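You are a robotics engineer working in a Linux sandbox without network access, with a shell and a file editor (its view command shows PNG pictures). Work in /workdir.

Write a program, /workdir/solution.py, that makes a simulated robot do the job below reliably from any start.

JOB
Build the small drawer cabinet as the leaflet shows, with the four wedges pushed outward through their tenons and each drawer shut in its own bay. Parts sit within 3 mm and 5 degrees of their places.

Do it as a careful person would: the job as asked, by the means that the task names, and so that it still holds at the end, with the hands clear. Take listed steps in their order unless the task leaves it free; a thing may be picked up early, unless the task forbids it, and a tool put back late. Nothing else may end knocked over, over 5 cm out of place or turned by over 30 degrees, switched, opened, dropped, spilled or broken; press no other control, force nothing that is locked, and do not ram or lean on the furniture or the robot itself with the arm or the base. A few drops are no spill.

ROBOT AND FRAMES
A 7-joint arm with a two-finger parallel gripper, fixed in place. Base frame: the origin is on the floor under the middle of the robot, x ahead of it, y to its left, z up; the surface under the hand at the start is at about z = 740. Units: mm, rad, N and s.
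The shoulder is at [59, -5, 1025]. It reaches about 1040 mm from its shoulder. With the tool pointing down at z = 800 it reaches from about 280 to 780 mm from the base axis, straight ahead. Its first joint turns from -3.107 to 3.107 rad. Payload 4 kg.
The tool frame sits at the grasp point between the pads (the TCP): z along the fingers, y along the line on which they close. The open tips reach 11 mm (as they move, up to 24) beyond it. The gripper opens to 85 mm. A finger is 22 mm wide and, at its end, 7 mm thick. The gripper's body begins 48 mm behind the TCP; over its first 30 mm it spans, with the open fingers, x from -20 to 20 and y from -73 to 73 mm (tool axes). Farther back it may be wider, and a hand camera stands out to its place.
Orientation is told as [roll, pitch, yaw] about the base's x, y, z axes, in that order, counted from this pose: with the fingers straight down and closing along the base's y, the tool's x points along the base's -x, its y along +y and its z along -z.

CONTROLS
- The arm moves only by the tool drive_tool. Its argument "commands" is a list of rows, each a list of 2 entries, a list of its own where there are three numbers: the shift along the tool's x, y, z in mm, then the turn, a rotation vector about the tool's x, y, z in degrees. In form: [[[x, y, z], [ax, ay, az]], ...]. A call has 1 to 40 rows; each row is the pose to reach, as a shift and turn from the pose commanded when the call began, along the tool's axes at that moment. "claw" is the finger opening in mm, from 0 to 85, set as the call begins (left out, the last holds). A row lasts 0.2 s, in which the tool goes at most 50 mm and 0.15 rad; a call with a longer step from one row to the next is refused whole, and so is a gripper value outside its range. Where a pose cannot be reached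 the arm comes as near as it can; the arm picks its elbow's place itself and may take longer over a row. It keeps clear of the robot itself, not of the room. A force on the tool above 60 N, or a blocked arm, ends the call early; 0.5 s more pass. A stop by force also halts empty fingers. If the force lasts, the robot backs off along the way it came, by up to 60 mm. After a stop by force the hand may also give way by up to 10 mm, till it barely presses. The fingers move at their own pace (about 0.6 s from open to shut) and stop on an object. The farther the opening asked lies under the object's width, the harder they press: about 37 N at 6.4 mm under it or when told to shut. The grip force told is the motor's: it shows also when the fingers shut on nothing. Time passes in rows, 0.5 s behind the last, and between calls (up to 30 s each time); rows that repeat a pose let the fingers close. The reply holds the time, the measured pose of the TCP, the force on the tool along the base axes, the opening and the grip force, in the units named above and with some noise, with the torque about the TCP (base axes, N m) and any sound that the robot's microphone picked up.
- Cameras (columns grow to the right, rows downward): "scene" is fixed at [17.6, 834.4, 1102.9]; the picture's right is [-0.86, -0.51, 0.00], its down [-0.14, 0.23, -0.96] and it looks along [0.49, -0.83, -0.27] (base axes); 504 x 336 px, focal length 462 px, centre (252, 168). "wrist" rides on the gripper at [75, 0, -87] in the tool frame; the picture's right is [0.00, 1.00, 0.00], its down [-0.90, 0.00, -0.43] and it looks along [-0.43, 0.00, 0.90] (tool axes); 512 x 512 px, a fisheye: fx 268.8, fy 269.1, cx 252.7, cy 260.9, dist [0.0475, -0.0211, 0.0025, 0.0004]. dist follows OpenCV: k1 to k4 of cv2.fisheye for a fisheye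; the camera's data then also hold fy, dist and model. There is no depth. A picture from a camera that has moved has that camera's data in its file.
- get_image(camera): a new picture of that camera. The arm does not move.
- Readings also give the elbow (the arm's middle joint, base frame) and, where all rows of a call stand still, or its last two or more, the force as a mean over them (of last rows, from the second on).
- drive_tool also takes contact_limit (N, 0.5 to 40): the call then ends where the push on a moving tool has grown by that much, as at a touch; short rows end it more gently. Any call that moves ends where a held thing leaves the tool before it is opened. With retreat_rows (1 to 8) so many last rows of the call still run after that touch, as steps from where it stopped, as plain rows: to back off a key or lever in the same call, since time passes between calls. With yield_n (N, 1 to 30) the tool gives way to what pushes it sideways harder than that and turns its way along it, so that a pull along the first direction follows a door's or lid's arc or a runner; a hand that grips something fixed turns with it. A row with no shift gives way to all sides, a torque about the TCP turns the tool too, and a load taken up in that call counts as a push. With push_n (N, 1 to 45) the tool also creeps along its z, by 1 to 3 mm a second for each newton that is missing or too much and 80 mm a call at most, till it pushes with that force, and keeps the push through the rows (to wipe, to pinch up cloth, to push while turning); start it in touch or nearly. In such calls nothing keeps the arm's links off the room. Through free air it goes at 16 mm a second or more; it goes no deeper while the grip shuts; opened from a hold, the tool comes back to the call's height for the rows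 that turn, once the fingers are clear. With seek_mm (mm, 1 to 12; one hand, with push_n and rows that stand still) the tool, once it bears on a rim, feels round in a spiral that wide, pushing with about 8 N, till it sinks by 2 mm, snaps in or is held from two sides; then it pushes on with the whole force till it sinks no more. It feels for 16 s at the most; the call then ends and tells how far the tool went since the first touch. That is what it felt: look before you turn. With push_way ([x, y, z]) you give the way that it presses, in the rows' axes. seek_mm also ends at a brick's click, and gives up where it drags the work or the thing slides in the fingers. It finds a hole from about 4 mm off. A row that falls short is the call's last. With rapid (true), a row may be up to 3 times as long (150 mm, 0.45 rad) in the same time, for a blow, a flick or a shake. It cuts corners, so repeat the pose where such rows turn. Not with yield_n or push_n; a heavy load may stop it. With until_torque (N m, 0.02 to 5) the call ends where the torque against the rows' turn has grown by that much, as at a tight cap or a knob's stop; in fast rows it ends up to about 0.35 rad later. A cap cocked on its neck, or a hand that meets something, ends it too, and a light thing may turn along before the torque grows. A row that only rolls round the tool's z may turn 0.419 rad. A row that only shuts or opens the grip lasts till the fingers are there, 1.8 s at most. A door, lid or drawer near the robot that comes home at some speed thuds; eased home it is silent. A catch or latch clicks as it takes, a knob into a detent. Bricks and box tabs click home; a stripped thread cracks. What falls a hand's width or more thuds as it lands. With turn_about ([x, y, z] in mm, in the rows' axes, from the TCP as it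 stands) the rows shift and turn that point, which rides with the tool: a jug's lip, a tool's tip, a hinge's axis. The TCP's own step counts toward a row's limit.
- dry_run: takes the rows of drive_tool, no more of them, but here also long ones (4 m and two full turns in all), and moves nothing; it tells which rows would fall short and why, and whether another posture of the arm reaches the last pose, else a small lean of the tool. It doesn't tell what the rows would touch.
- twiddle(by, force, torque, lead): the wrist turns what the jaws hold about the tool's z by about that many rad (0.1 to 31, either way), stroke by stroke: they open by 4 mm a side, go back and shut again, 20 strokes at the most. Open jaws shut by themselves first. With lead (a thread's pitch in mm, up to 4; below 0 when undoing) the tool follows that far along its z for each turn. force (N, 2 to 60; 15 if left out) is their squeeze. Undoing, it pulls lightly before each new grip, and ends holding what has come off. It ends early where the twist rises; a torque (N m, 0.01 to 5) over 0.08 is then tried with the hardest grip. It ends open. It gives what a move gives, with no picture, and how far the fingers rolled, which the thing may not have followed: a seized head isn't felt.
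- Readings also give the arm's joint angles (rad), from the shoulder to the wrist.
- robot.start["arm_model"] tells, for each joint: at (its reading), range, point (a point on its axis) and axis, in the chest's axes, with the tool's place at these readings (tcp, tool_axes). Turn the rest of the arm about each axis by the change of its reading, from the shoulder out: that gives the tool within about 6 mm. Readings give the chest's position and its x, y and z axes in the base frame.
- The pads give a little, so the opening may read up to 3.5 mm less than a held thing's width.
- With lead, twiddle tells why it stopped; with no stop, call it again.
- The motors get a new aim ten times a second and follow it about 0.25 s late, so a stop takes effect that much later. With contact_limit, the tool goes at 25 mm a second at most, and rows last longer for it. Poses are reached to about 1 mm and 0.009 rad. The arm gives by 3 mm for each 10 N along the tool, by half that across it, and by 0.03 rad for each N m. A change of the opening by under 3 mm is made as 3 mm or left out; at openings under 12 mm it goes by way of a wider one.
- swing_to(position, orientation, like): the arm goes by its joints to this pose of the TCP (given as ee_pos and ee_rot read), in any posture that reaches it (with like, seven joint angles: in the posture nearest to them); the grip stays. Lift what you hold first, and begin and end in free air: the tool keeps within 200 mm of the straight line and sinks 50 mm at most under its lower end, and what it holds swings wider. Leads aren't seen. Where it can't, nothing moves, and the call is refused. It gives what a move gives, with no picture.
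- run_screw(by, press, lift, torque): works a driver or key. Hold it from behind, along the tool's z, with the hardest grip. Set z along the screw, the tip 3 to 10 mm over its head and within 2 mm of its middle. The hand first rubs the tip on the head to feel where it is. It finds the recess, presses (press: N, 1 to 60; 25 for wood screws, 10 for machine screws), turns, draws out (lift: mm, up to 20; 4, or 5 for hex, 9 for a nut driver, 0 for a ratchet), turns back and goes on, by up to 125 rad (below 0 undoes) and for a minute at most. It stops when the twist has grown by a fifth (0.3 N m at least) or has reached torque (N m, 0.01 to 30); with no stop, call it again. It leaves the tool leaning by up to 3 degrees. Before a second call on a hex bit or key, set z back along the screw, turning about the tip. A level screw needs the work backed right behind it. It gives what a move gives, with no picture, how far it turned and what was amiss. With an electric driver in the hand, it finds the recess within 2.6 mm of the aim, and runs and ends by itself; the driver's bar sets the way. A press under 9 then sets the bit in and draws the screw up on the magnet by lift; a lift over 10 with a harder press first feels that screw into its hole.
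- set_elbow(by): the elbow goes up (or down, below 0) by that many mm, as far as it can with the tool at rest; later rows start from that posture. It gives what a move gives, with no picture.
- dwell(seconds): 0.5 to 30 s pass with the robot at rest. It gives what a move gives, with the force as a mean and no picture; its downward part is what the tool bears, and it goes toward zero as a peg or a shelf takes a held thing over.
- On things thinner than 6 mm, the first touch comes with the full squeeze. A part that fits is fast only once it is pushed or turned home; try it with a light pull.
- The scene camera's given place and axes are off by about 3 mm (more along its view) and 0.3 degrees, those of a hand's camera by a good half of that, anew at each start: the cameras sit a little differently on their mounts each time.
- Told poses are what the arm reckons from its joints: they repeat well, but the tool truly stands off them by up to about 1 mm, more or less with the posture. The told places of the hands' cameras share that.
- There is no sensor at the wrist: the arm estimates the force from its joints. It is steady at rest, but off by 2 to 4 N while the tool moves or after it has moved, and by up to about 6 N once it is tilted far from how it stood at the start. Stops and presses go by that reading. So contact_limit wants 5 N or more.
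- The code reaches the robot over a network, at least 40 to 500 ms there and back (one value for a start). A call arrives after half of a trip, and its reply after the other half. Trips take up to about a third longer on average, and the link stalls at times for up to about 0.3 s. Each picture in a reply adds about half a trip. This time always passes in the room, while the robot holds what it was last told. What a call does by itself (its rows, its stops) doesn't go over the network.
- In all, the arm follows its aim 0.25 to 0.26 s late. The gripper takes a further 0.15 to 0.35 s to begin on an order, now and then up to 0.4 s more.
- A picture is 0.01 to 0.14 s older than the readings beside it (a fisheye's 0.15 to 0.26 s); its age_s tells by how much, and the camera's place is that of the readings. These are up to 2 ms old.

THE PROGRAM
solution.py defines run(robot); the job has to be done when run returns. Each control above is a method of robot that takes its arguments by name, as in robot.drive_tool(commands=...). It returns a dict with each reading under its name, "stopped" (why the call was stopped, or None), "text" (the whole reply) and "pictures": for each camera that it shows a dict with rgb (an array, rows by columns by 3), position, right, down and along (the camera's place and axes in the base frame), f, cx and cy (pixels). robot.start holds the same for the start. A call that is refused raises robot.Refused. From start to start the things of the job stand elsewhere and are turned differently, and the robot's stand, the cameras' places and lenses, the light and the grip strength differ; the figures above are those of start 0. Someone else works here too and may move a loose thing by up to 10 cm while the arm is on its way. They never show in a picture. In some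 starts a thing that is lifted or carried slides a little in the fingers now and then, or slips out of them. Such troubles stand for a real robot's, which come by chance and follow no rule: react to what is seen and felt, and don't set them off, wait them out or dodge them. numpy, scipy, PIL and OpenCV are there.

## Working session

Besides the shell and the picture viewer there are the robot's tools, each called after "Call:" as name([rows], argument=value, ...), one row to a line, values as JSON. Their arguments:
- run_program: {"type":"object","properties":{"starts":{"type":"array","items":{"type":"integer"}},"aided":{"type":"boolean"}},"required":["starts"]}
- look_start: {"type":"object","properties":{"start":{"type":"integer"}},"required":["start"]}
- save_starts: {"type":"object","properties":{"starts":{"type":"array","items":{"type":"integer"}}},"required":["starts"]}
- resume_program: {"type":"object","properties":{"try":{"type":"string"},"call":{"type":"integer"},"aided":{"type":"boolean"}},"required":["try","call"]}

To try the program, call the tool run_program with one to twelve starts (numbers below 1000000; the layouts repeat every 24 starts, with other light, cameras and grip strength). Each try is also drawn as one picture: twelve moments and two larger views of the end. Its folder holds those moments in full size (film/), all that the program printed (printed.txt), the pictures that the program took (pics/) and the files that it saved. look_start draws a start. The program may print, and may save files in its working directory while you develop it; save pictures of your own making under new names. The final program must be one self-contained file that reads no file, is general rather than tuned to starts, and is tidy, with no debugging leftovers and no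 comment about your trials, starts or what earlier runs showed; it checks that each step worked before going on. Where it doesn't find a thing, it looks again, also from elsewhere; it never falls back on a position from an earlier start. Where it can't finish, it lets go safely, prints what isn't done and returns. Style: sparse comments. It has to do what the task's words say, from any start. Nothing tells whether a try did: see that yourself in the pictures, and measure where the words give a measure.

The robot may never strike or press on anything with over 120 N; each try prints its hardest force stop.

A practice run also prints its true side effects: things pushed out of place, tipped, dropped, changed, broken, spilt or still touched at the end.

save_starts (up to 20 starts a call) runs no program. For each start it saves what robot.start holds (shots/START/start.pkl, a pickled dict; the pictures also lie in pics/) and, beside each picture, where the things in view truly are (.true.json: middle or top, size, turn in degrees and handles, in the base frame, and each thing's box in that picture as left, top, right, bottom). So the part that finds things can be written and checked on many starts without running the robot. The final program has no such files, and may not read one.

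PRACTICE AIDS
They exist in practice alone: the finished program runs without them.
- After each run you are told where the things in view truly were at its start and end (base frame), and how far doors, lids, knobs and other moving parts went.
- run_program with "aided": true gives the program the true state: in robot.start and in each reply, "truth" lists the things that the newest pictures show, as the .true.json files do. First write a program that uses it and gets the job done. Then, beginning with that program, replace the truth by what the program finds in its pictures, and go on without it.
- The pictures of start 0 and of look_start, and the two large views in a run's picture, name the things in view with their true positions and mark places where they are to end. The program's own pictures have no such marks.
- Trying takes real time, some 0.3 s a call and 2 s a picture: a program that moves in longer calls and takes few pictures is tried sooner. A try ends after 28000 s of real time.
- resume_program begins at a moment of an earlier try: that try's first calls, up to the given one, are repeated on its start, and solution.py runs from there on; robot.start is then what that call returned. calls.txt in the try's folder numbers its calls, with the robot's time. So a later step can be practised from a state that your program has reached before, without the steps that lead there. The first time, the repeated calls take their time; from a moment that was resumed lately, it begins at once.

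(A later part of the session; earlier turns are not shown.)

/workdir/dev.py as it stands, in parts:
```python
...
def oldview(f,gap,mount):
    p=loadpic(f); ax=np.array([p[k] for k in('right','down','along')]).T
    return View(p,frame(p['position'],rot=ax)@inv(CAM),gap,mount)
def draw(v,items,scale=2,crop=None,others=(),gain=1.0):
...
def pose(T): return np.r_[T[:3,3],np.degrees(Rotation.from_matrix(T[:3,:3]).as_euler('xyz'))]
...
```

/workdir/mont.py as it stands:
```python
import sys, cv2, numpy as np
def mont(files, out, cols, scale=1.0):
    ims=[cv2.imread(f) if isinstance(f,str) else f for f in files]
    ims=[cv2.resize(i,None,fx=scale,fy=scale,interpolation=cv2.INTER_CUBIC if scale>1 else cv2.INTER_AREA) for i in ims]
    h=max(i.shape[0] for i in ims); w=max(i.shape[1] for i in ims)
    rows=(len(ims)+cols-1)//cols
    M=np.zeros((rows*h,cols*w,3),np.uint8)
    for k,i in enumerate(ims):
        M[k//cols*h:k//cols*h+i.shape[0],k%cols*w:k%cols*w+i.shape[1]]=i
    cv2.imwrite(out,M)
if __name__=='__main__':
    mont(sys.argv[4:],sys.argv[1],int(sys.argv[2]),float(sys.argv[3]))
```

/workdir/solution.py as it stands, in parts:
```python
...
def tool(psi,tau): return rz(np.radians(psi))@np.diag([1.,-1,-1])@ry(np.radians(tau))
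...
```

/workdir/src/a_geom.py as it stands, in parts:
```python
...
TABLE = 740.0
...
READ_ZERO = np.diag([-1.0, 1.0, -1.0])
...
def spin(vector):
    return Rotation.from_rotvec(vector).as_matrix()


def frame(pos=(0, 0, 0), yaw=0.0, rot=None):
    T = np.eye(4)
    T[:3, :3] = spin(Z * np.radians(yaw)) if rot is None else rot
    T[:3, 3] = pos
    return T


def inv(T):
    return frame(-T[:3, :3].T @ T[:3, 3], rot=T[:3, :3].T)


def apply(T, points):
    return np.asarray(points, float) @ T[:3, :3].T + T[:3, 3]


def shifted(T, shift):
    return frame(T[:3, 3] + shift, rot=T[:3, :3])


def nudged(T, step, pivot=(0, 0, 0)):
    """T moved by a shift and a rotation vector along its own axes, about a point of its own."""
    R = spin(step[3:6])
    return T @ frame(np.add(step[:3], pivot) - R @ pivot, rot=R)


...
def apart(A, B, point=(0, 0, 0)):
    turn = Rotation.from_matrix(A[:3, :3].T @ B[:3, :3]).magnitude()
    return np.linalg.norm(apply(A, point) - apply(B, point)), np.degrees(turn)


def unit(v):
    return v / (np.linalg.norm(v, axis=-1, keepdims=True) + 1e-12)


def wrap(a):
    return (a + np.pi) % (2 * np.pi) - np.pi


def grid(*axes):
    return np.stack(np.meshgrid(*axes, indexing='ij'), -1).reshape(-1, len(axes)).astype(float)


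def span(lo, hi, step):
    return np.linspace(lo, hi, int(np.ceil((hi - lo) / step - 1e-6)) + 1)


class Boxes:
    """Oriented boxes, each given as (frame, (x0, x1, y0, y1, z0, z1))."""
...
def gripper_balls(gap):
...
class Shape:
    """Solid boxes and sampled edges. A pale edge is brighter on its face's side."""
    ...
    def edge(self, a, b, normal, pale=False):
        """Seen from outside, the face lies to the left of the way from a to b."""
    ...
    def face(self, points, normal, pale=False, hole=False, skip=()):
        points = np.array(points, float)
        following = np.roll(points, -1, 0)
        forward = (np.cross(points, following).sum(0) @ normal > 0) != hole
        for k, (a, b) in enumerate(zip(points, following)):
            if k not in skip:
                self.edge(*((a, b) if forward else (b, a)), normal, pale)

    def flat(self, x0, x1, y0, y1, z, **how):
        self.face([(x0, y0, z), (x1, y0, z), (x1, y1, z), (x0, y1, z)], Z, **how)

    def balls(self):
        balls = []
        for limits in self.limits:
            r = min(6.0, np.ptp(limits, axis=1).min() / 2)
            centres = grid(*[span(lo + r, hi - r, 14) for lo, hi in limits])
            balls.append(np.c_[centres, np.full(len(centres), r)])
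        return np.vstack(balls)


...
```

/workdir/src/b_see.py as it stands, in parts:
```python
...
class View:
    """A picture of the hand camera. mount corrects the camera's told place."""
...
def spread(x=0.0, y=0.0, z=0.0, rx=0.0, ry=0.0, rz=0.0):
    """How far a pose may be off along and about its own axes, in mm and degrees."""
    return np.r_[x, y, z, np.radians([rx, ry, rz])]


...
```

View /workdir/tmp/a.png

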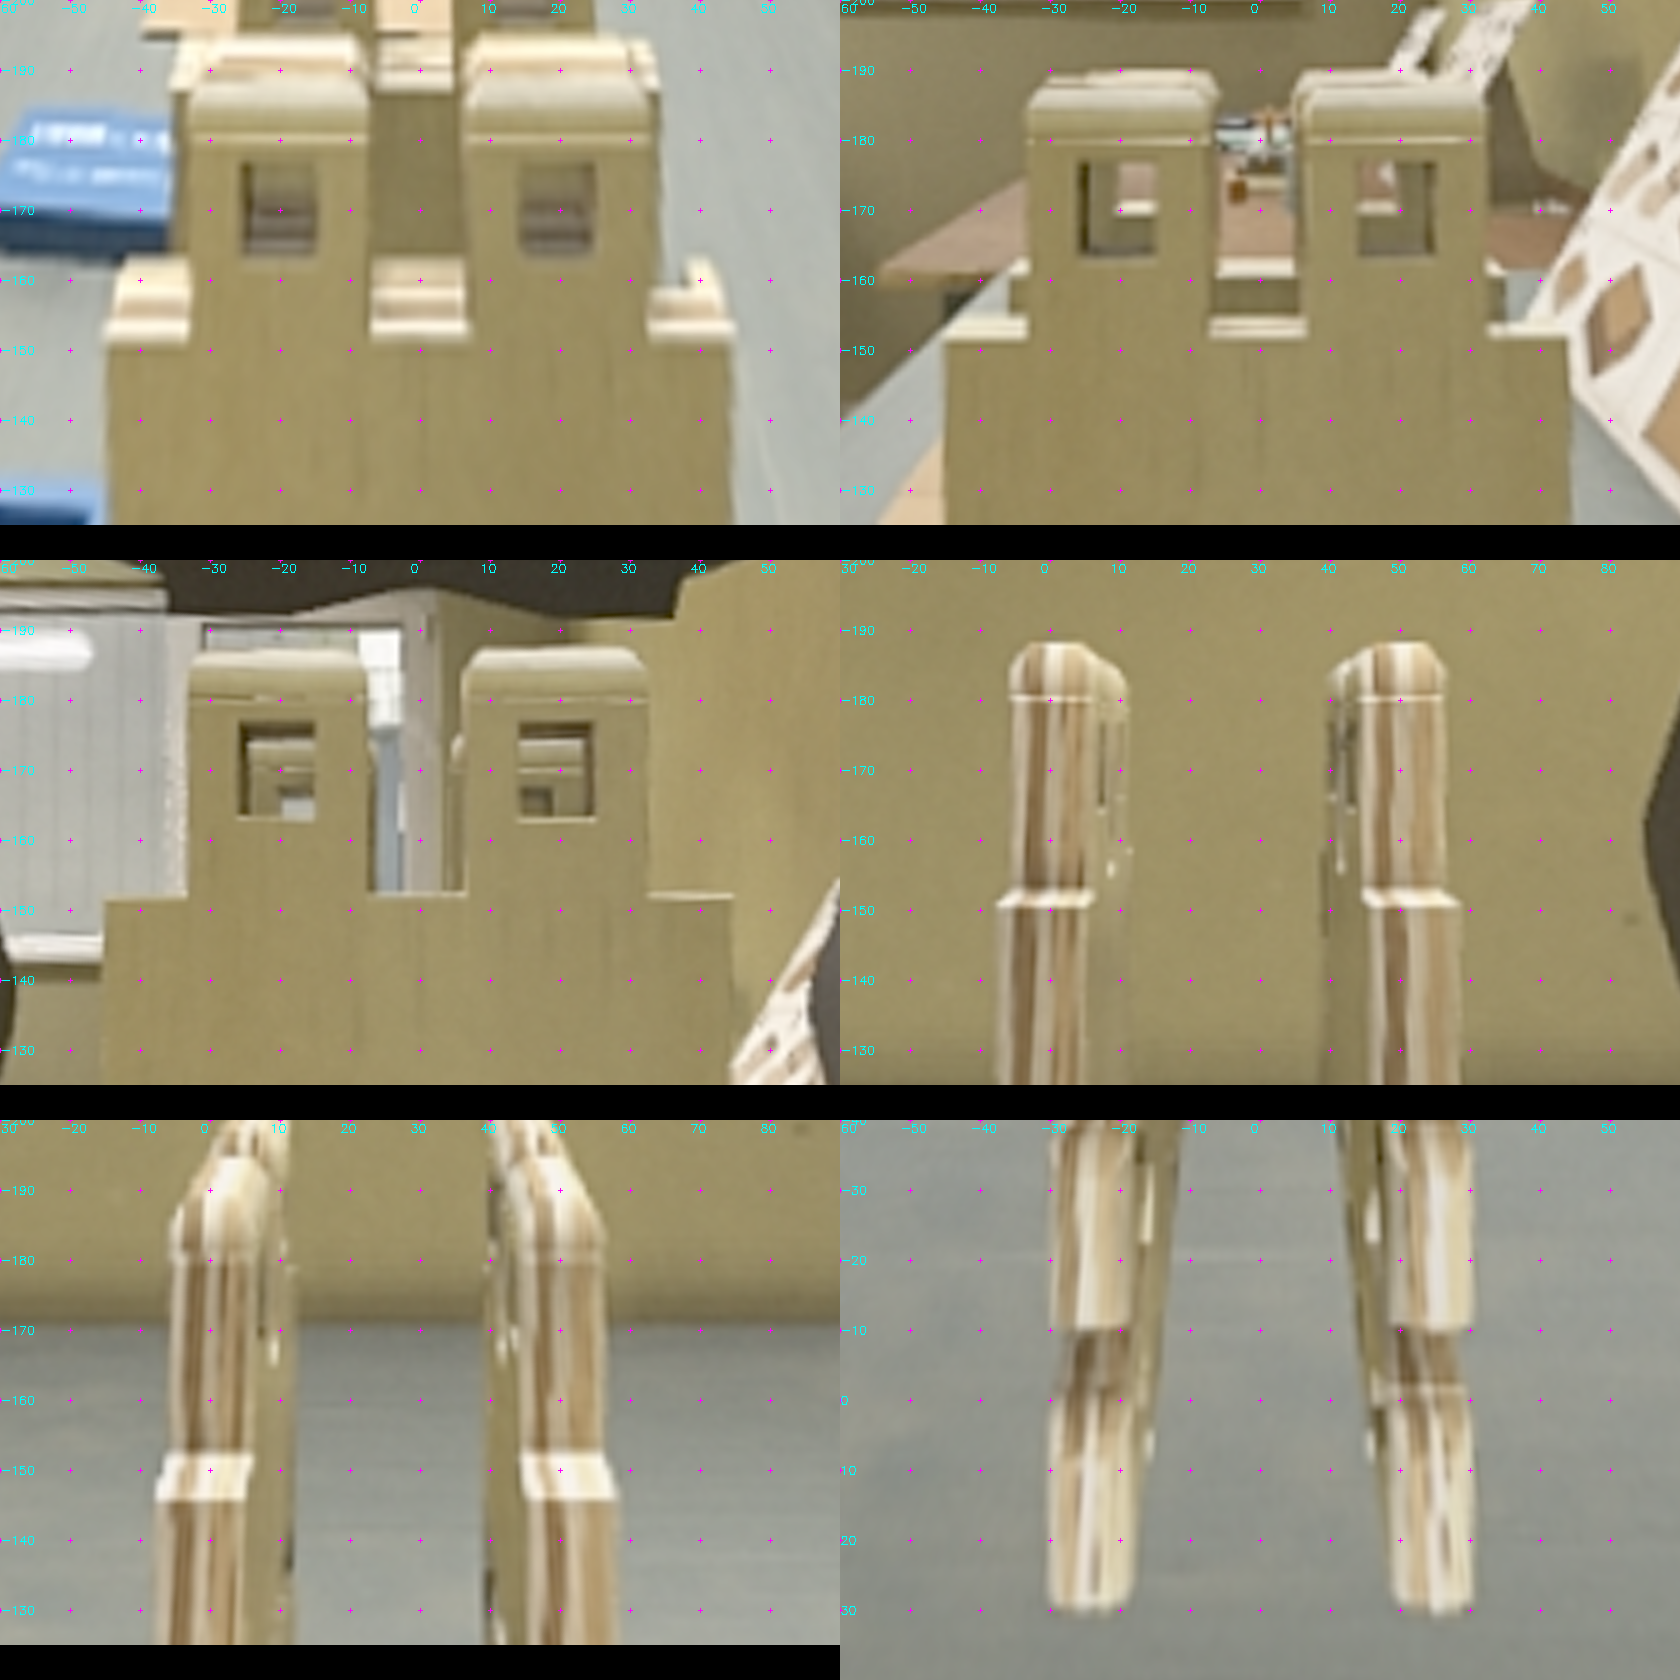

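View /workdir/tmp/b.png

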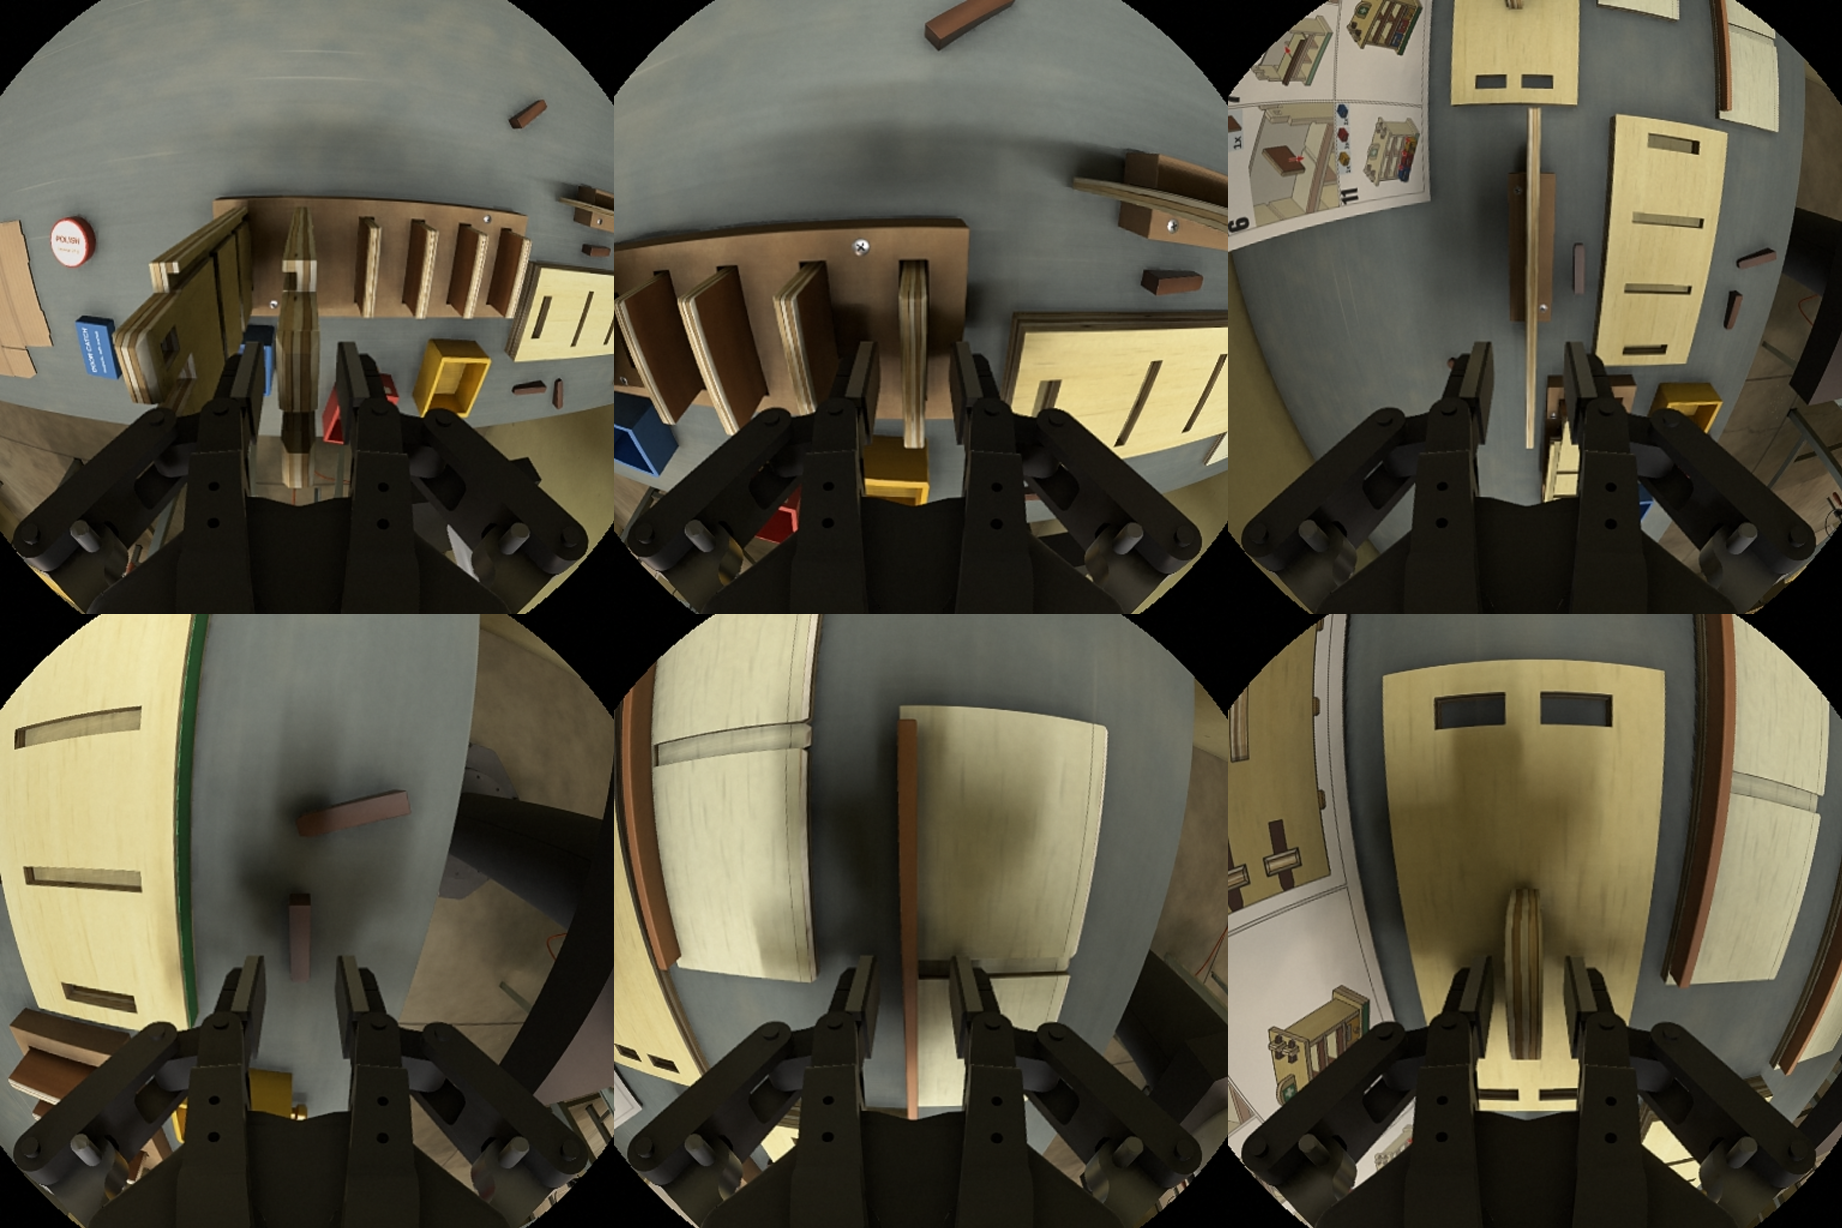

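```bash
cd /workdir; python3 - <<'E'
s=open('src/a_geom.py').read()
i=s.index('    def balls(self):')
s=s[:i]+'''    def prism(self, profile, x0, x1, skip=()):
        """A profile in y, z, given anticlockwise, drawn out along x."""
        for x, normal in ((x0, -X), (x1, X)):
            self.face([(x, *p) for p in profile], normal, skip=skip)
        for k, (a, b) in enumerate(zip(profile, profile[1:] + profile[:1])):
            if k not in skip:
                normal = unit(np.array([0.0, b[1] - a[1], a[0] - b[0]]))
                self.face([(x0, *a), (x1, *a), (x1, *b), (x0, *b)], normal)

    def block(self, x0, x1, y0, y1, z0, z1, skip=()):
        self.prism([(y0, z0), (y1, z0), (y1, z1), (y0, z1)], x0, x1, skip)

    def add(self, other, T):
        rows = other.samples.copy()
        rows[:, :12] = (rows[:, :12].reshape(-1, 3) @ T[:3, :3].T).reshape(-1, 12)
        rows[:, :3] += T[:3, 3]
        self.samples = np.vstack([self.samples, rows])

    def balls(self):
        balls = []
        for limits in self.limits:
            r = min(6.0, np.ptp(limits, axis=1).min() / 2)
            centres = grid(*[span(lo + r, hi - r, 16) for lo, hi in limits])
            balls.append(np.c_[centres, np.full(len(centres), r)])
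        return np.vstack(balls)


def plinth_shape():
    s = Shape((-125, 125, -55, 55, 0, 24))
    s.flat(-125, 125, -55, 55, 24, pale=True)
    for k in (-1, 1):
        s.flat(105 * k - 6.4, 105 * k + 6.4, -25.4, 25.4, 24, pale=True, hole=True)
        s.flat(34.5 * k - 4.9, 34.5 * k + 4.9, -38.9, 33.9, 24, pale=True, hole=True)
    return s


def side_shape(inward):
    """The origin lies between the shoulders; the grooved face looks along inward times x."""
    s = Shape((-6, 6, -45, 45, 0, 151.2), (-6, 6, -25, 25, -14, 0),
              (-6, 6, -33, -7, 151.2, 186), (-6, 6, 7, 33, 151.2, 186), step=5)
    half = [(25, -12), (25, 0), (45, 0), (45, 151.2), (33, 151.2), (33, 184), (7, 184), (7, 151.2)]
    s.prism(half + [(-y, z) for y, z in half[::-1]], -6, 6, skip=(5, 9, 15))
    for x, y in grid((-6, 6), (-20, 20)):
        s.face([(x, y - 5.4, 162.2), (x, y + 5.4, 162.2), (x, y + 5.4, 176), (x, y - 5.4, 176)], X * x / 6, hole=True)
    for y0, y1, z0, z1 in ((-45, 33.6, 41.6, 51.4), (-45, 33.6, 96.6, 106.4), (33.6, 40.4, 0, 151.2)):
        corners = [(6 * inward, y, z) for y, z in ((y0, z0), (y1, z0), (y1, z1), (y0, z1))]
        s.face(corners, X * inward, hole=True, skip=(1, 3) if z0 else (0, 2))
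    return s


def back_shape():
    s = Shape((-103.5, 103.5, -3, 3, 0, 151), step=6)
    s.block(-103.5, 103.5, -3, 3, 0.7, 150.6)
    return s


def divider_shape():
    s = Shape((-4.5, 4.5, -36, 36, 0, 49), step=3)
    s.block(-4.5, 4.5, -36, 36, 0.7, 48.3)
    return s


def shelf_shape():
    s = Shape((-103.5, 103.5, -39, 39, 0, 9), (-96, 96, -39, -33, 9, 23))
    for k in (-1, 1):
        corners = [(k * x, y, 9) for x, y in ((4.9, -33), (4.9, 33), (103.5, 33), (103.5, -39))]
        s.face(corners, Z, pale=True, skip=(1, 3))
        s.face([(k * x, y, 7.5) for x, y in ((7, 39), (100, 39), (100, 0))], Z, pale=True, skip=(1, 2))
    s.flat(-96, 96, -39, -33, 23)
    s.face([(-96, -39, 9), (96, -39, 9), (96, -39, 23), (-96, -39, 23)], -Y, skip=(0, 2))
    s.face([(-96, -33, 9), (96, -33, 9), (96, -33, 23), (-96, -33, 23)], Y, skip=(2,))
    s.edge((-103.5, -39, 0), (103.5, -39, 0), -Y)
    return s


def top_shape():
    s = Shape((-125, 125, -55, 55, 0, 12), (-33, 33, -6, 6, 12, 44), (-22, 22, -6, 6, 44, 58))
    s.flat(-125, 125, -55, 55, 12, pale=True)
    for x, y in grid((-105, 105), (-20, 20)):
        s.flat(x - 6.4, x + 6.4, y - 13.4, y + 13.4, 12, pale=True, hole=True)
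    return s


def wedge_shape():
    """The tip points along y."""
    s = Shape((-5, 5, -24, -8, 0, 14), (-5, 5, -8, 8, 0, 11.7), (-5, 5, 8, 24, 0, 8.5), step=2.5)
    s.prism([(-24, 0), (22, 0), (23.5, 8.5), (18, 10), (-24, 16)], -5, 5)
    return s


def drawer_shape():
    s = Shape((-29, -25, -39, 38, 0, 40), (25, 29, -39, 38, 0, 40), (-29, 29, -39, -33, 0, 40),
              (-28, 28, 35, 39, 0, 39), (-29, 29, -39, 38, 0, 4), (-6, 6, -55, -39, 11, 23), step=3)
    s.face([(-29, 35, 40), (-29, -39, 40), (29, -39, 40), (29, 35, 40)], Z, skip=(3,))
    s.flat(-25, 25, -33, 35, 40, hole=True)
    s.edge((27, 39, 38.6), (-27, 39, 38.6), Z)
    for k in (-1, 1):
        s.face([(29 * k, y, z) for y, z in ((-39, 0), (37, 0), (37, 40), (-39, 40))], X * k, skip=(2,))
    s.face([(x, -39, z) for x, z in ((-29, 0), (29, 0), (29, 40), (-29, 40))], -Y, skip=(2,))
    return s


def stand_shape(length, width):
    s = Shape((-length / 2, length / 2, -width / 2, width / 2, 0, 24), step=6)
    s.flat(-length / 2, length / 2, -width / 2, width / 2, 24)
    return s


SHAPES = {'plinth': plinth_shape(), 'left side': side_shape(1), 'right side': side_shape(-1), 'back': back_shape(),
          'divider': divider_shape(), 'shelf': shelf_shape(), 'top': top_shape(), 'wedge': wedge_shape(),
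          'drawer': drawer_shape(), 'rack': stand_shape(280, 104), 'holder': stand_shape(140, 40)}
'''
open('src/a_geom.py','w').write(s)
E
cat > tmp/m1.py <<'E'
exec(open('/workdir/dev.py').read())
M=np.load('tmp/mount0.npy')
V=lambda n,g=85,r=5:oldview(f'runs/00{r}_start0/pics/{n:03d}_wrist.png',g,M)
S=SHAPES; z=739.3
ims=[]
def t(kind,T,vs,lim,crop=None,others=()):
    for v in vs:
        f=Fit([v],S[kind],T,lim,others); print(kind,pose(f.T),'%.2f'%f.score,f.count,f.doubt[:3],np.degrees(f.doubt[3:]))
        ims.append(cv2.resize(draw(v,[(S[kind],f.T)],4 if crop else 2,crop,others,1.4),(560,560),interpolation=cv2.INTER_AREA))
L=spread(6,6,0,rz=5)
t('shelf',frame((433,-275,z),92),[V(27),V(34),V(49,30,8),V(47,30,8)],L)
t('wedge',frame((395,-30,z),23-90),[V(54),V(47),V(29,30,8)],L,140)
t('wedge',frame((410,36,z),96-90),[V(54),V(29,30,8)],L,140)
t('drawer',frame((445.5,168.5,z),-86),[V(62),V(66),V(50)],L,220)
mont(ims,'tmp/a.png',4)
E
python3 tmp/m1.py
```

```text
shelf [ 433.29 -275.8   739.3     0.      0.     92.14] 0.79 223 [0.25 0.11 0.  ] [0.  0.  0.1]
shelf [ 433.53 -275.22  739.3     0.      0.     92.24] 0.66 137 [0.07 0.09 0.  ] [0.  0.  0.1]
shelf [ 433.39 -275.04  739.3     0.      0.     92.19] 0.81 122 [0.09 0.07 0.  ] [0.   0.   0.07]
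shelf [ 433.54 -275.1   739.3     0.      0.     92.16] 0.88 156 [0.1  0.07 0.  ] [0.   0.   0.07]
wedge [395.51 -28.97 739.3    0.     0.   -66.7 ] 0.50 120 [0.07 0.09 0.  ] [0.   0.   0.26]
wedge [395.33 -29.34 739.3    0.     0.   -67.57] 0.65 101 [0.08 0.25 0.  ] [0.   0.   0.31]
wedge [394.8  -29.31 739.3    0.     0.   -67.62] 0.64 100 [0.07 0.2  0.  ] [0.  0.  0.3]
wedge [410.3   36.03 739.3    0.     0.     6.8 ] 0.58 120 [0.09 0.11 0.  ] [0.   0.   0.35]
wedge [409.97  35.97 739.3    0.     0.     5.8 ] 0.62 74 [0.12 0.17 0.  ] [0.   0.   0.41]
drawer [445.79 171.41 739.3    0.     0.   -93.9 ] 0.87 167 [0.07 0.08 0.  ] [0.   0.   0.16]
drawer [445.81 172.05 739.3    0.     0.   -93.99] 0.81 206 [0.05 0.06 0.  ] [0.  0.  0.1]
drawer [445.64 171.49 739.3    0.     0.   -93.84] 0.83 218 [0.07 0.08 0.  ] [0.   0.   0.16]
```

View /workdir/tmp/a.png

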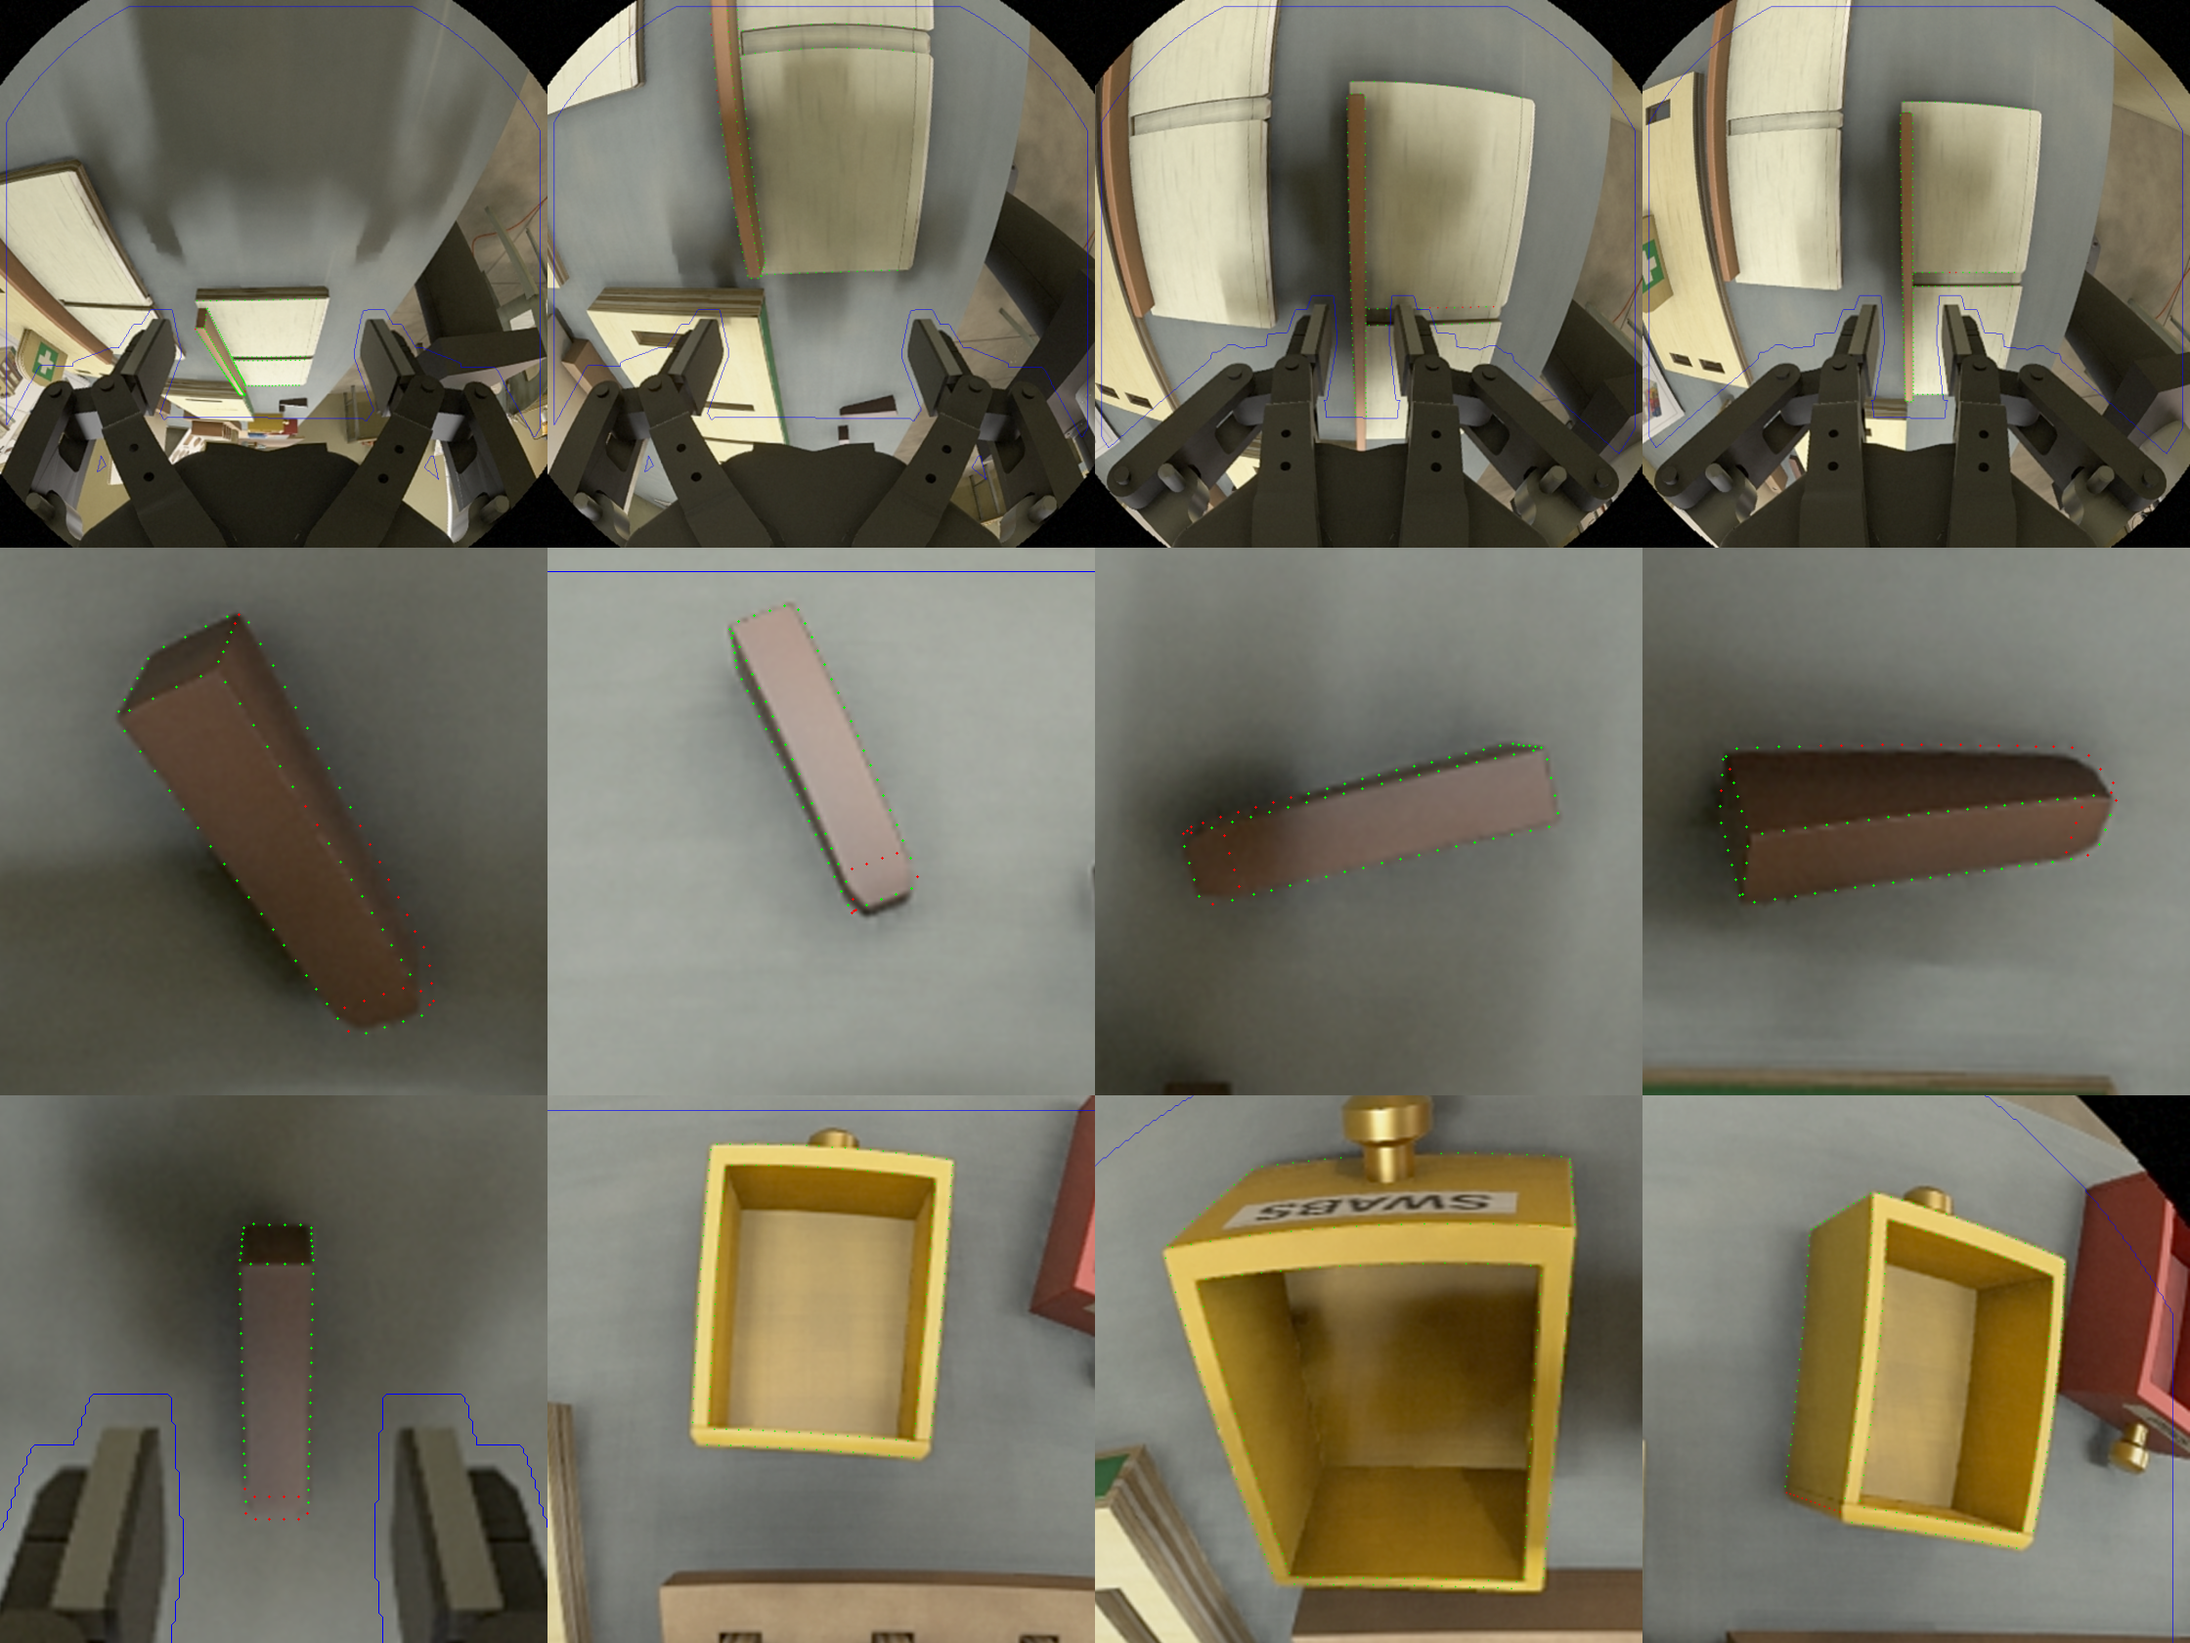

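```bash
cd /workdir; python3 - <<'E'
s=open('src/a_geom.py').read()
a=s.index("    s.prism([(-24, 0), (22, 0), (23.5, 8.5)"); b=s.index("    return s",a)
s=s[:a]+'''    s.face([(-5, 20, 9.6), (-5, -24, 16), (5, -24, 16), (5, 20, 9.6)], unit(np.array([0, 7, 48])), skip=(3,))
    s.face([(-5, -24, 0), (5, -24, 0), (5, -24, 16), (-5, -24, 16)], -Y, skip=(2,))
    s.edge((4, 24, 9), (-4, 24, 9), Z)
    s.edge((4, 23, 0.7), (-4, 23, 0.7), Y)
    for k in (-1, 1):
        s.face([(5 * k, y, z) for y, z in ((-24, 0), (20, 0), (20, 9.6), (-24, 16))], X * k, skip=(1, 2))
'''+s[b:]
open('src/a_geom.py','w').write(s)
E
cat > src/d_arm.py <<'E'


# ---------------------------------------------------------------- the arm

class Trouble(Exception):
    """A step didn't work out."""


def tool_pose(x, y, z, heading, tilt):
    """The fingers close along a level line, and lean by tilt towards the heading of the camera's side."""
    c, s, ct, st = np.cos(heading), np.sin(heading), np.cos(tilt), np.sin(tilt)
    return np.array([[c * ct, s, c * st, x], [s * ct, -c, s * st, y], [st, 0, -ct, z], [0, 0, 0, 1]])


def tool_state(T):
    heading = np.arctan2(T[0, 1], -T[1, 1])
    return np.r_[T[:3, 3], heading, np.arctan2(T[0, 2] * np.cos(heading) + T[1, 2] * np.sin(heading), -T[2, 2])]


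def line(A, B, step=35.0):
    """Poses from just after A up to B."""
    turn = Rotation.from_matrix(A[:3, :3].T @ B[:3, :3]).as_rotvec()
    count = int(max(1, np.ceil(apart(A, B)[0] / step), np.ceil(np.linalg.norm(turn) / 0.13)))
    return [frame(A[:3, 3] + t * (B - A)[:3, 3], rot=A[:3, :3] @ spin(turn * t))
            for t in np.arange(1, count + 1) / count]


class Chain:
    """The joints. They follow a path as the arm does, by the least joint motion."""

    def __init__(self, start):
        model = start['arm_model']
        chest = frame(start['chest position'], rot=np.array(start['chest axes']).T)
        self.at, self.range = np.array(model['at']), np.array(model['range'])
        self.points, self.axes = apply(chest, model['point']), unit(np.array(model['axis']) @ chest[:3, :3].T)
        self.tool = chest @ frame(model['tcp'], rot=Rotation.from_matrix(np.array(model['tool_axes']).T).as_matrix())
        self.shoulder = np.r_[self.points[0, :2], self.points[1, 2]]
        self.hand = np.linalg.norm(self.points[5] - self.tool[:3, 3])
        self.range += np.outer([0.05, 0.05, 0.05, 0.03, 0.08, 0.04, 0], (1, -1))
        self.range[3, 0] = 0.22

    def forward(self, q):
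        R, t, points, axes = np.eye(3), np.zeros(3), [], []
        for point, axis, turn in zip(self.points, self.axes, spin(self.axes * (q - self.at)[:, None])):
            points.append(R @ point + t)
            axes.append(R @ axis)
            R = R @ turn
            t = points[-1] - R @ point
        return frame(t, rot=R) @ self.tool, np.array(points), np.array(axes)

    def follow(self, q, T):
        """The joints and their places at a nearby pose, or None where one comes to its end."""
        before = q
        for _ in range(6):
            now, points, axes = self.forward(q)
            error = np.r_[(T - now)[:3, 3] / 1000, Rotation.from_matrix(T[:3, :3] @ now[:3, :3].T).as_rotvec()]
            if np.abs(error).max() < 0.002:
                fine = (q >= self.range[:, 0]).all() and (q <= self.range[:, 1]).all()
                return (q, points) if fine and np.abs(q - before).max() < 0.7 else None
            J = np.hstack([np.cross(axes, now[:3, 3] - points) / 1000, axes]).T
            step = J.T @ np.linalg.solve(J @ J.T + 1e-6 * np.eye(6), error)
            if not self.range[6, 0] < q[6] + step[6] < self.range[6, 1]:
                J[:, 6] = 0
                step = J.T @ np.linalg.solve(J @ J.T + 1e-6 * np.eye(6), error)
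            q = q + step
        return None

    def slack(self, T):
        """By how many mm the wrist lies within the arm's reach."""
        wrist = T[:3, 3] - self.hand * T[:3, 2] - self.shoulder
        d = np.linalg.norm(wrist)
        if not 257 < d < 728:
            return min(d - 257, 728 - d)
        bend = np.arccos((d * d + FOREARM ** 2 - UPPER_ARM ** 2) / (2 * d * FOREARM))
        forearm = np.cos(bend) * wrist / d - np.sin(bend) * unit(Z - wrist * wrist[2] / d ** 2)
        return min(d - 257, 728 - d, 200 * (1.97 - np.arccos(np.clip(forearm @ T[:3, 2], -1, 1))))

    def polar(self, point):
        x, y = point[:2] - self.shoulder[:2]
        return np.hypot(x, y), np.arctan2(y, x)

    def place(self, radius, azimuth):
        return self.shoulder[:2] + radius * np.array([np.cos(azimuth), np.sin(azimuth)])


class Planner:
    """Finds a way for a body (balls in the tool's frame) among solids."""

    def __init__(self, chain, solids, body, step):
        self.chain, self.solids, self.body, self.step = chain, solids, body, step
        self.random = np.random.default_rng(0)

    def clearance(self, T, enough=30.0):
        return self.solids.clearance(np.c_[apply(T, self.body[:, :3]), self.body[:, 3]], enough)

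    def posture(self, q, poses):
        """The joints after the poses, or None where the arm can't follow or its links come too near."""
        for T in poses:
            found = self.chain.follow(q, T)
            if found is None:
                return None
            q, points = found
            links = np.vstack([np.linspace(points[2], points[3], 3), np.linspace(points[3], points[5], 6)[1:]])
            if self.solids.clearance(np.c_[links, np.full(len(links), 58.0)]) < 5:
                return None
        return q

    def sketch(self, a, b):
        """A random way between two states in radius, azimuth, height, heading and tilt."""
        pick, chance = self.random.uniform, lambda p: self.random.random() < p
        b = b.copy()
        if chance(0.35):
            b[3] -= 2 * np.pi * np.sign(b[3] - a[3] + 1e-9)
        height = pick(min(a[2], b[2]), max(1150, a[2], b[2]))
        rise, sink, out, back = a.copy(), b.copy(), a.copy(), b.copy()
        for lifted, via in ((rise, out), (sink, back)):
            via[2] = max(via[2], height) if chance(0.8) else height
            lifted[2] += (via[2] - lifted[2]) * self.random.choice([0, 1, pick()])
            if chance(0.5):
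                via[0] = pick(340, 640)
            if chance(0.3):
                via[4] *= pick(-0.2, 0.6)
        if chance(0.5):
            out[3], back[3] = a[3] + np.sort(pick(0, 1, 2)) * (b[3] - a[3])
        if chance(0.2):
            out[1] += pick(-0.3, 0.3)
            back[1] += pick(-0.3, 0.3)
        return np.array([a, rise, out, back, sink, b])

    def lengths(self, way):
        d = np.diff(way, axis=0)
        shift = np.sqrt(d[:, 0] ** 2 + (d[:, 1] * np.maximum(way[1:, 0], way[:-1, 0])) ** 2 + d[:, 2] ** 2)
        return np.ceil(np.maximum(shift / self.step, np.hypot(d[:, 3], d[:, 4]) / 0.13) - 1e-6).astype(int)

    def route(self, q, A, B, then=()):
        """Poses from A to B, from where the arm can go on through the poses then."""
        a, b = (np.r_[self.chain.polar(s), s[2:]] for s in (tool_state(A), tool_state(B)))
        b[3] = a[3] + wrap(b[3] - a[3])
        ways = [np.array([a, b])] + [self.sketch(a, b) for _ in range(500)]
        ways.sort(key=lambda way: self.lengths(way).sum())
        ends = [(T[:3, 3], T[:3, :3], self.clearance(T) - 1) for T in (A, B)]
        after = [T for P, Q in zip([B, *then], then) for T in line(P, Q)]
        for margin, wrist in ((22, 1.6), (10, 2.2), (5, 3.0)):
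            followed = {}
            for way in ways:
                turn = round(way[-1, 3], 2)
                if followed.get(turn, 0) >= 14:
                    continue
                states = [s for p, r, n in zip(way, way[1:], self.lengths(way)) for s in np.linspace(p, r, n + 1)[1:]]
                poses = [tool_pose(*self.chain.place(*s[:2]), *s[2:]) for s in states[:-1]]
                if self.blocked(poses, ends, margin):
                    continue
                poses = [T for P, Q in zip([A] + poses, poses + [B]) for T in line(P, Q, 48)]
                followed[turn] = followed.get(turn, 0) + 1
                last = self.posture(q, poses + after)
                if last is not None and abs(last[4]) < max(wrist, abs(q[4])):
                    return poses
        return None

    def blocked(self, poses, ends, margin):
        for k in self.random.permutation(len(poses)):
            T = poses[k]
            need = min(margin, *(gap + 0.12 * np.linalg.norm(T[:3, 3] - p) + 5 * np.abs(T[:3, :3] - R).max()
                                 for p, R, gap in ends))
            if self.chain.slack(T) < 0 or self.clearance(T, margin) < need:
                return True
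        return False


class Arm:
    """The robot's controls, and the pose that it was last told to take (aim)."""

    def __init__(self, robot):
        self.robot, self.chain, self.mount = robot, Chain(robot.start), np.eye(4)
        self.read(robot.start)
        self.aim = self.tool

    def read(self, reply):
        self.tool = frame(reply['ee_pos'], rot=Rotation.from_euler('xyz', reply['ee_rot']).as_matrix() @ READ_ZERO)
        self.gap, self.q = reply['finger_gap'], np.array(reply['joint angles'])
        self.force, self.reply = np.array(reply['force']), reply

    def drive(self, poses, **options):
        """Goes through the poses and tells whether it got to the last."""
        for first in range(0, len(poses), 40):
            rows = [inv(self.aim) @ T for T in poses[first:first + 40]]
            commands = [[T[:3, 3].tolist(), Rotation.from_matrix(T[:3, :3]).as_rotvec(degrees=True).tolist()]
                        for T in rows]
            self.read(self.robot.drive_tool(commands=commands, **options))
            self.aim = self.aim @ rows[-1]
            shift, turn = apart(self.aim, self.tool)
            if self.reply['stopped'] or shift > 7 or turn > 4:
                note('stop', self.reply['stopped'], 'off %.1f %.1f' % (shift, turn), self.force, self.q)  # dbg
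                self.aim = self.tool
                return False
        return True

    def settle(self):
        """In free air: draws the remembered aim towards the measured pose."""
        step = inv(self.aim) @ self.tool
        self.aim = nudged(self.aim, 0.25 * np.r_[step[:3, 3], Rotation.from_matrix(step[:3, :3]).as_rotvec()])

    def move(self, T, step=30.0, **options):
        return self.drive(line(self.aim, T, step), **options)

    def claw(self, opening):
        self.drive([self.aim], claw=float(opening))

    def swing(self, T):
        """Goes to a high pose with the elbow up."""
        azimuth = self.chain.polar(T[:3, 3])[1]
        like = [azimuth, 0.35, 0, 1.4, 0, 1.4, wrap(tool_state(T)[3] - azimuth)]
        angles = Rotation.from_matrix(T[:3, :3] @ READ_ZERO).as_euler('xyz')
        self.read(self.robot.swing_to(position=T[:3, 3].tolist(), orientation=angles.tolist(),
                                      like=list(map(float, like))))
        self.aim = T if apart(T, self.tool)[0] < 4 else self.tool

    def look(self):
        reply = self.robot.get_image(camera='wrist')
        self.read(reply)
        return View(reply['pictures']['wrist'], self.tool, self.gap, self.mount)
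E
sed -i 's/^READ_ZERO = .*/&\nUPPER_ARM, FOREARM = 420.8, 314.4/' src/a_geom.py
cat > debug.py <<'E'


# ---------------------------------------------------------------- debugging
import pickle, time, traceback
np.set_printoptions(precision=2, suppress=True, linewidth=200)
REC = None
def pose(T): return np.r_[T[:3, 3], np.degrees(Rotation.from_matrix(T[:3, :3]).as_euler('xyz'))]
def note(*a):
    if REC is not None:
        s = '[%d %.0f] ' % (len(REC.log) - 1, REC.log[-1][2].get('clock', 0)) + ' '.join(str(x) for x in a)
        REC.notes.append(s)
        if REC.echo: print(s)
class Recorder:
    def __init__(s, robot, echo=False):
        s.robot, s.start, s.Refused, s.log, s.notes, s.echo = robot, robot.start, robot.Refused, [], [], echo
        s.keep('start', {}, robot.start)
    def keep(s, name, kw, d):
        e = dict(d); e['pictures'] = {c: {k: v for k, v in p.items() if k != 'rgb'} for c, p in (d.get('pictures') or {}).items()}
        s.log.append((name, kw, e))
    def __getattr__(s, name):
        def call(**kw):
            try: d = getattr(s.robot, name)(**kw)
            except s.Refused as e:
                s.log.append((name, kw, {'refused': str(e)})); note('REFUSED', e); raise
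            s.keep(name, kw, d); return d
        return call
    def truth(s):
        return [d['truth'] for _, _, d in s.log if 'truth' in d]
plain_run = run
def run(robot):
    global REC
    REC = Recorder(robot); t = time.time(); c = time.process_time()
    try: plain_run(REC)
    except Exception: note(traceback.format_exc()); print(traceback.format_exc()[-600:])
    finally:
        note('wall %.0f cpu %.0f' % (time.time() - t, time.process_time() - c))
        pickle.dump(REC.log, open('log.pkl', 'wb')); open('notes.txt', 'w').write('\n'.join(REC.notes) + '\n')
E
cat > build.py <<'E'
import sys,glob,re
mode=sys.argv[1]; extra=sys.argv[2:]
s=''.join(open(f).read() for f in sorted(glob.glob('/workdir/src/*.py')))
for f in extra: s+=open(f).read()
if mode=='final': s=''.join(l for l in s.splitlines(True) if not l.rstrip().endswith('# dbg'))
else: s+=open('/workdir/debug.py').read()
compile(s,'solution.py','exec'); open('/workdir/solution.py','w').write(s); print(len(s.splitlines()),'lines')
E
cat > tmp/survey_run.py <<'E'

def run(robot):
    arm=Arm(robot); c=arm.chain
    t=[t for t in robot.start['truth'] if t['name']=='left cabinet side'][0]
    F=frame(t['centre'][:2]+[TABLE],t['yaw'])@frame((117,0,0))
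    arm.move(shifted(arm.aim,Z*max(0,1090-arm.aim[2,3])))
    def P(r,az,z,tilt,head=0): return tool_pose(*c.place(r,az),z,az+np.radians(head),np.radians(tilt))
    body=gripper_balls(0)
    solids=Boxes([(F,(-2000,2000,-2000,2000,-100,0)),(F,(-140,140,-52,52,0,215)),(F,(340,770,160,400,0,270)),(F,(850,1000,-1000,1000,0,1000))])
    def go(T,**kw):
        t0=time.time(); p=Planner(c,solids,body,45).route(arm.q,arm.aim,T); note('plan',time.time()-t0,None if p is None else len(p))
        if p: arm.drive(p,**kw)
        note(pose(T),apart(T,arm.tool),arm.q)
    a0=np.radians(30)
    arm.swing(P(400,a0,1120,10)); arm.claw(0); arm.look()
    azs=[c.polar(apply(F,(x,-50,0)))[1] for x in (-120,640)]
    for az in np.linspace(azs[0],azs[1],4): go(P(400,az,1120,10)); arm.look()
    for x in (600,330,130,-80):
        az=c.polar(apply(F,(x,50,0)))[1]; go(P(660,az,1060,28)); arm.look()
    az=c.polar(apply(F,(450,50,0)))[1]
    p=apply(F,(500,20,0)); go(tool_pose(*p[:2],1000,np.radians(t['yaw']+90),np.radians(60))); arm.look()
E
python3 build.py dbg tmp/survey_run.py
```

```text
783 lines
```

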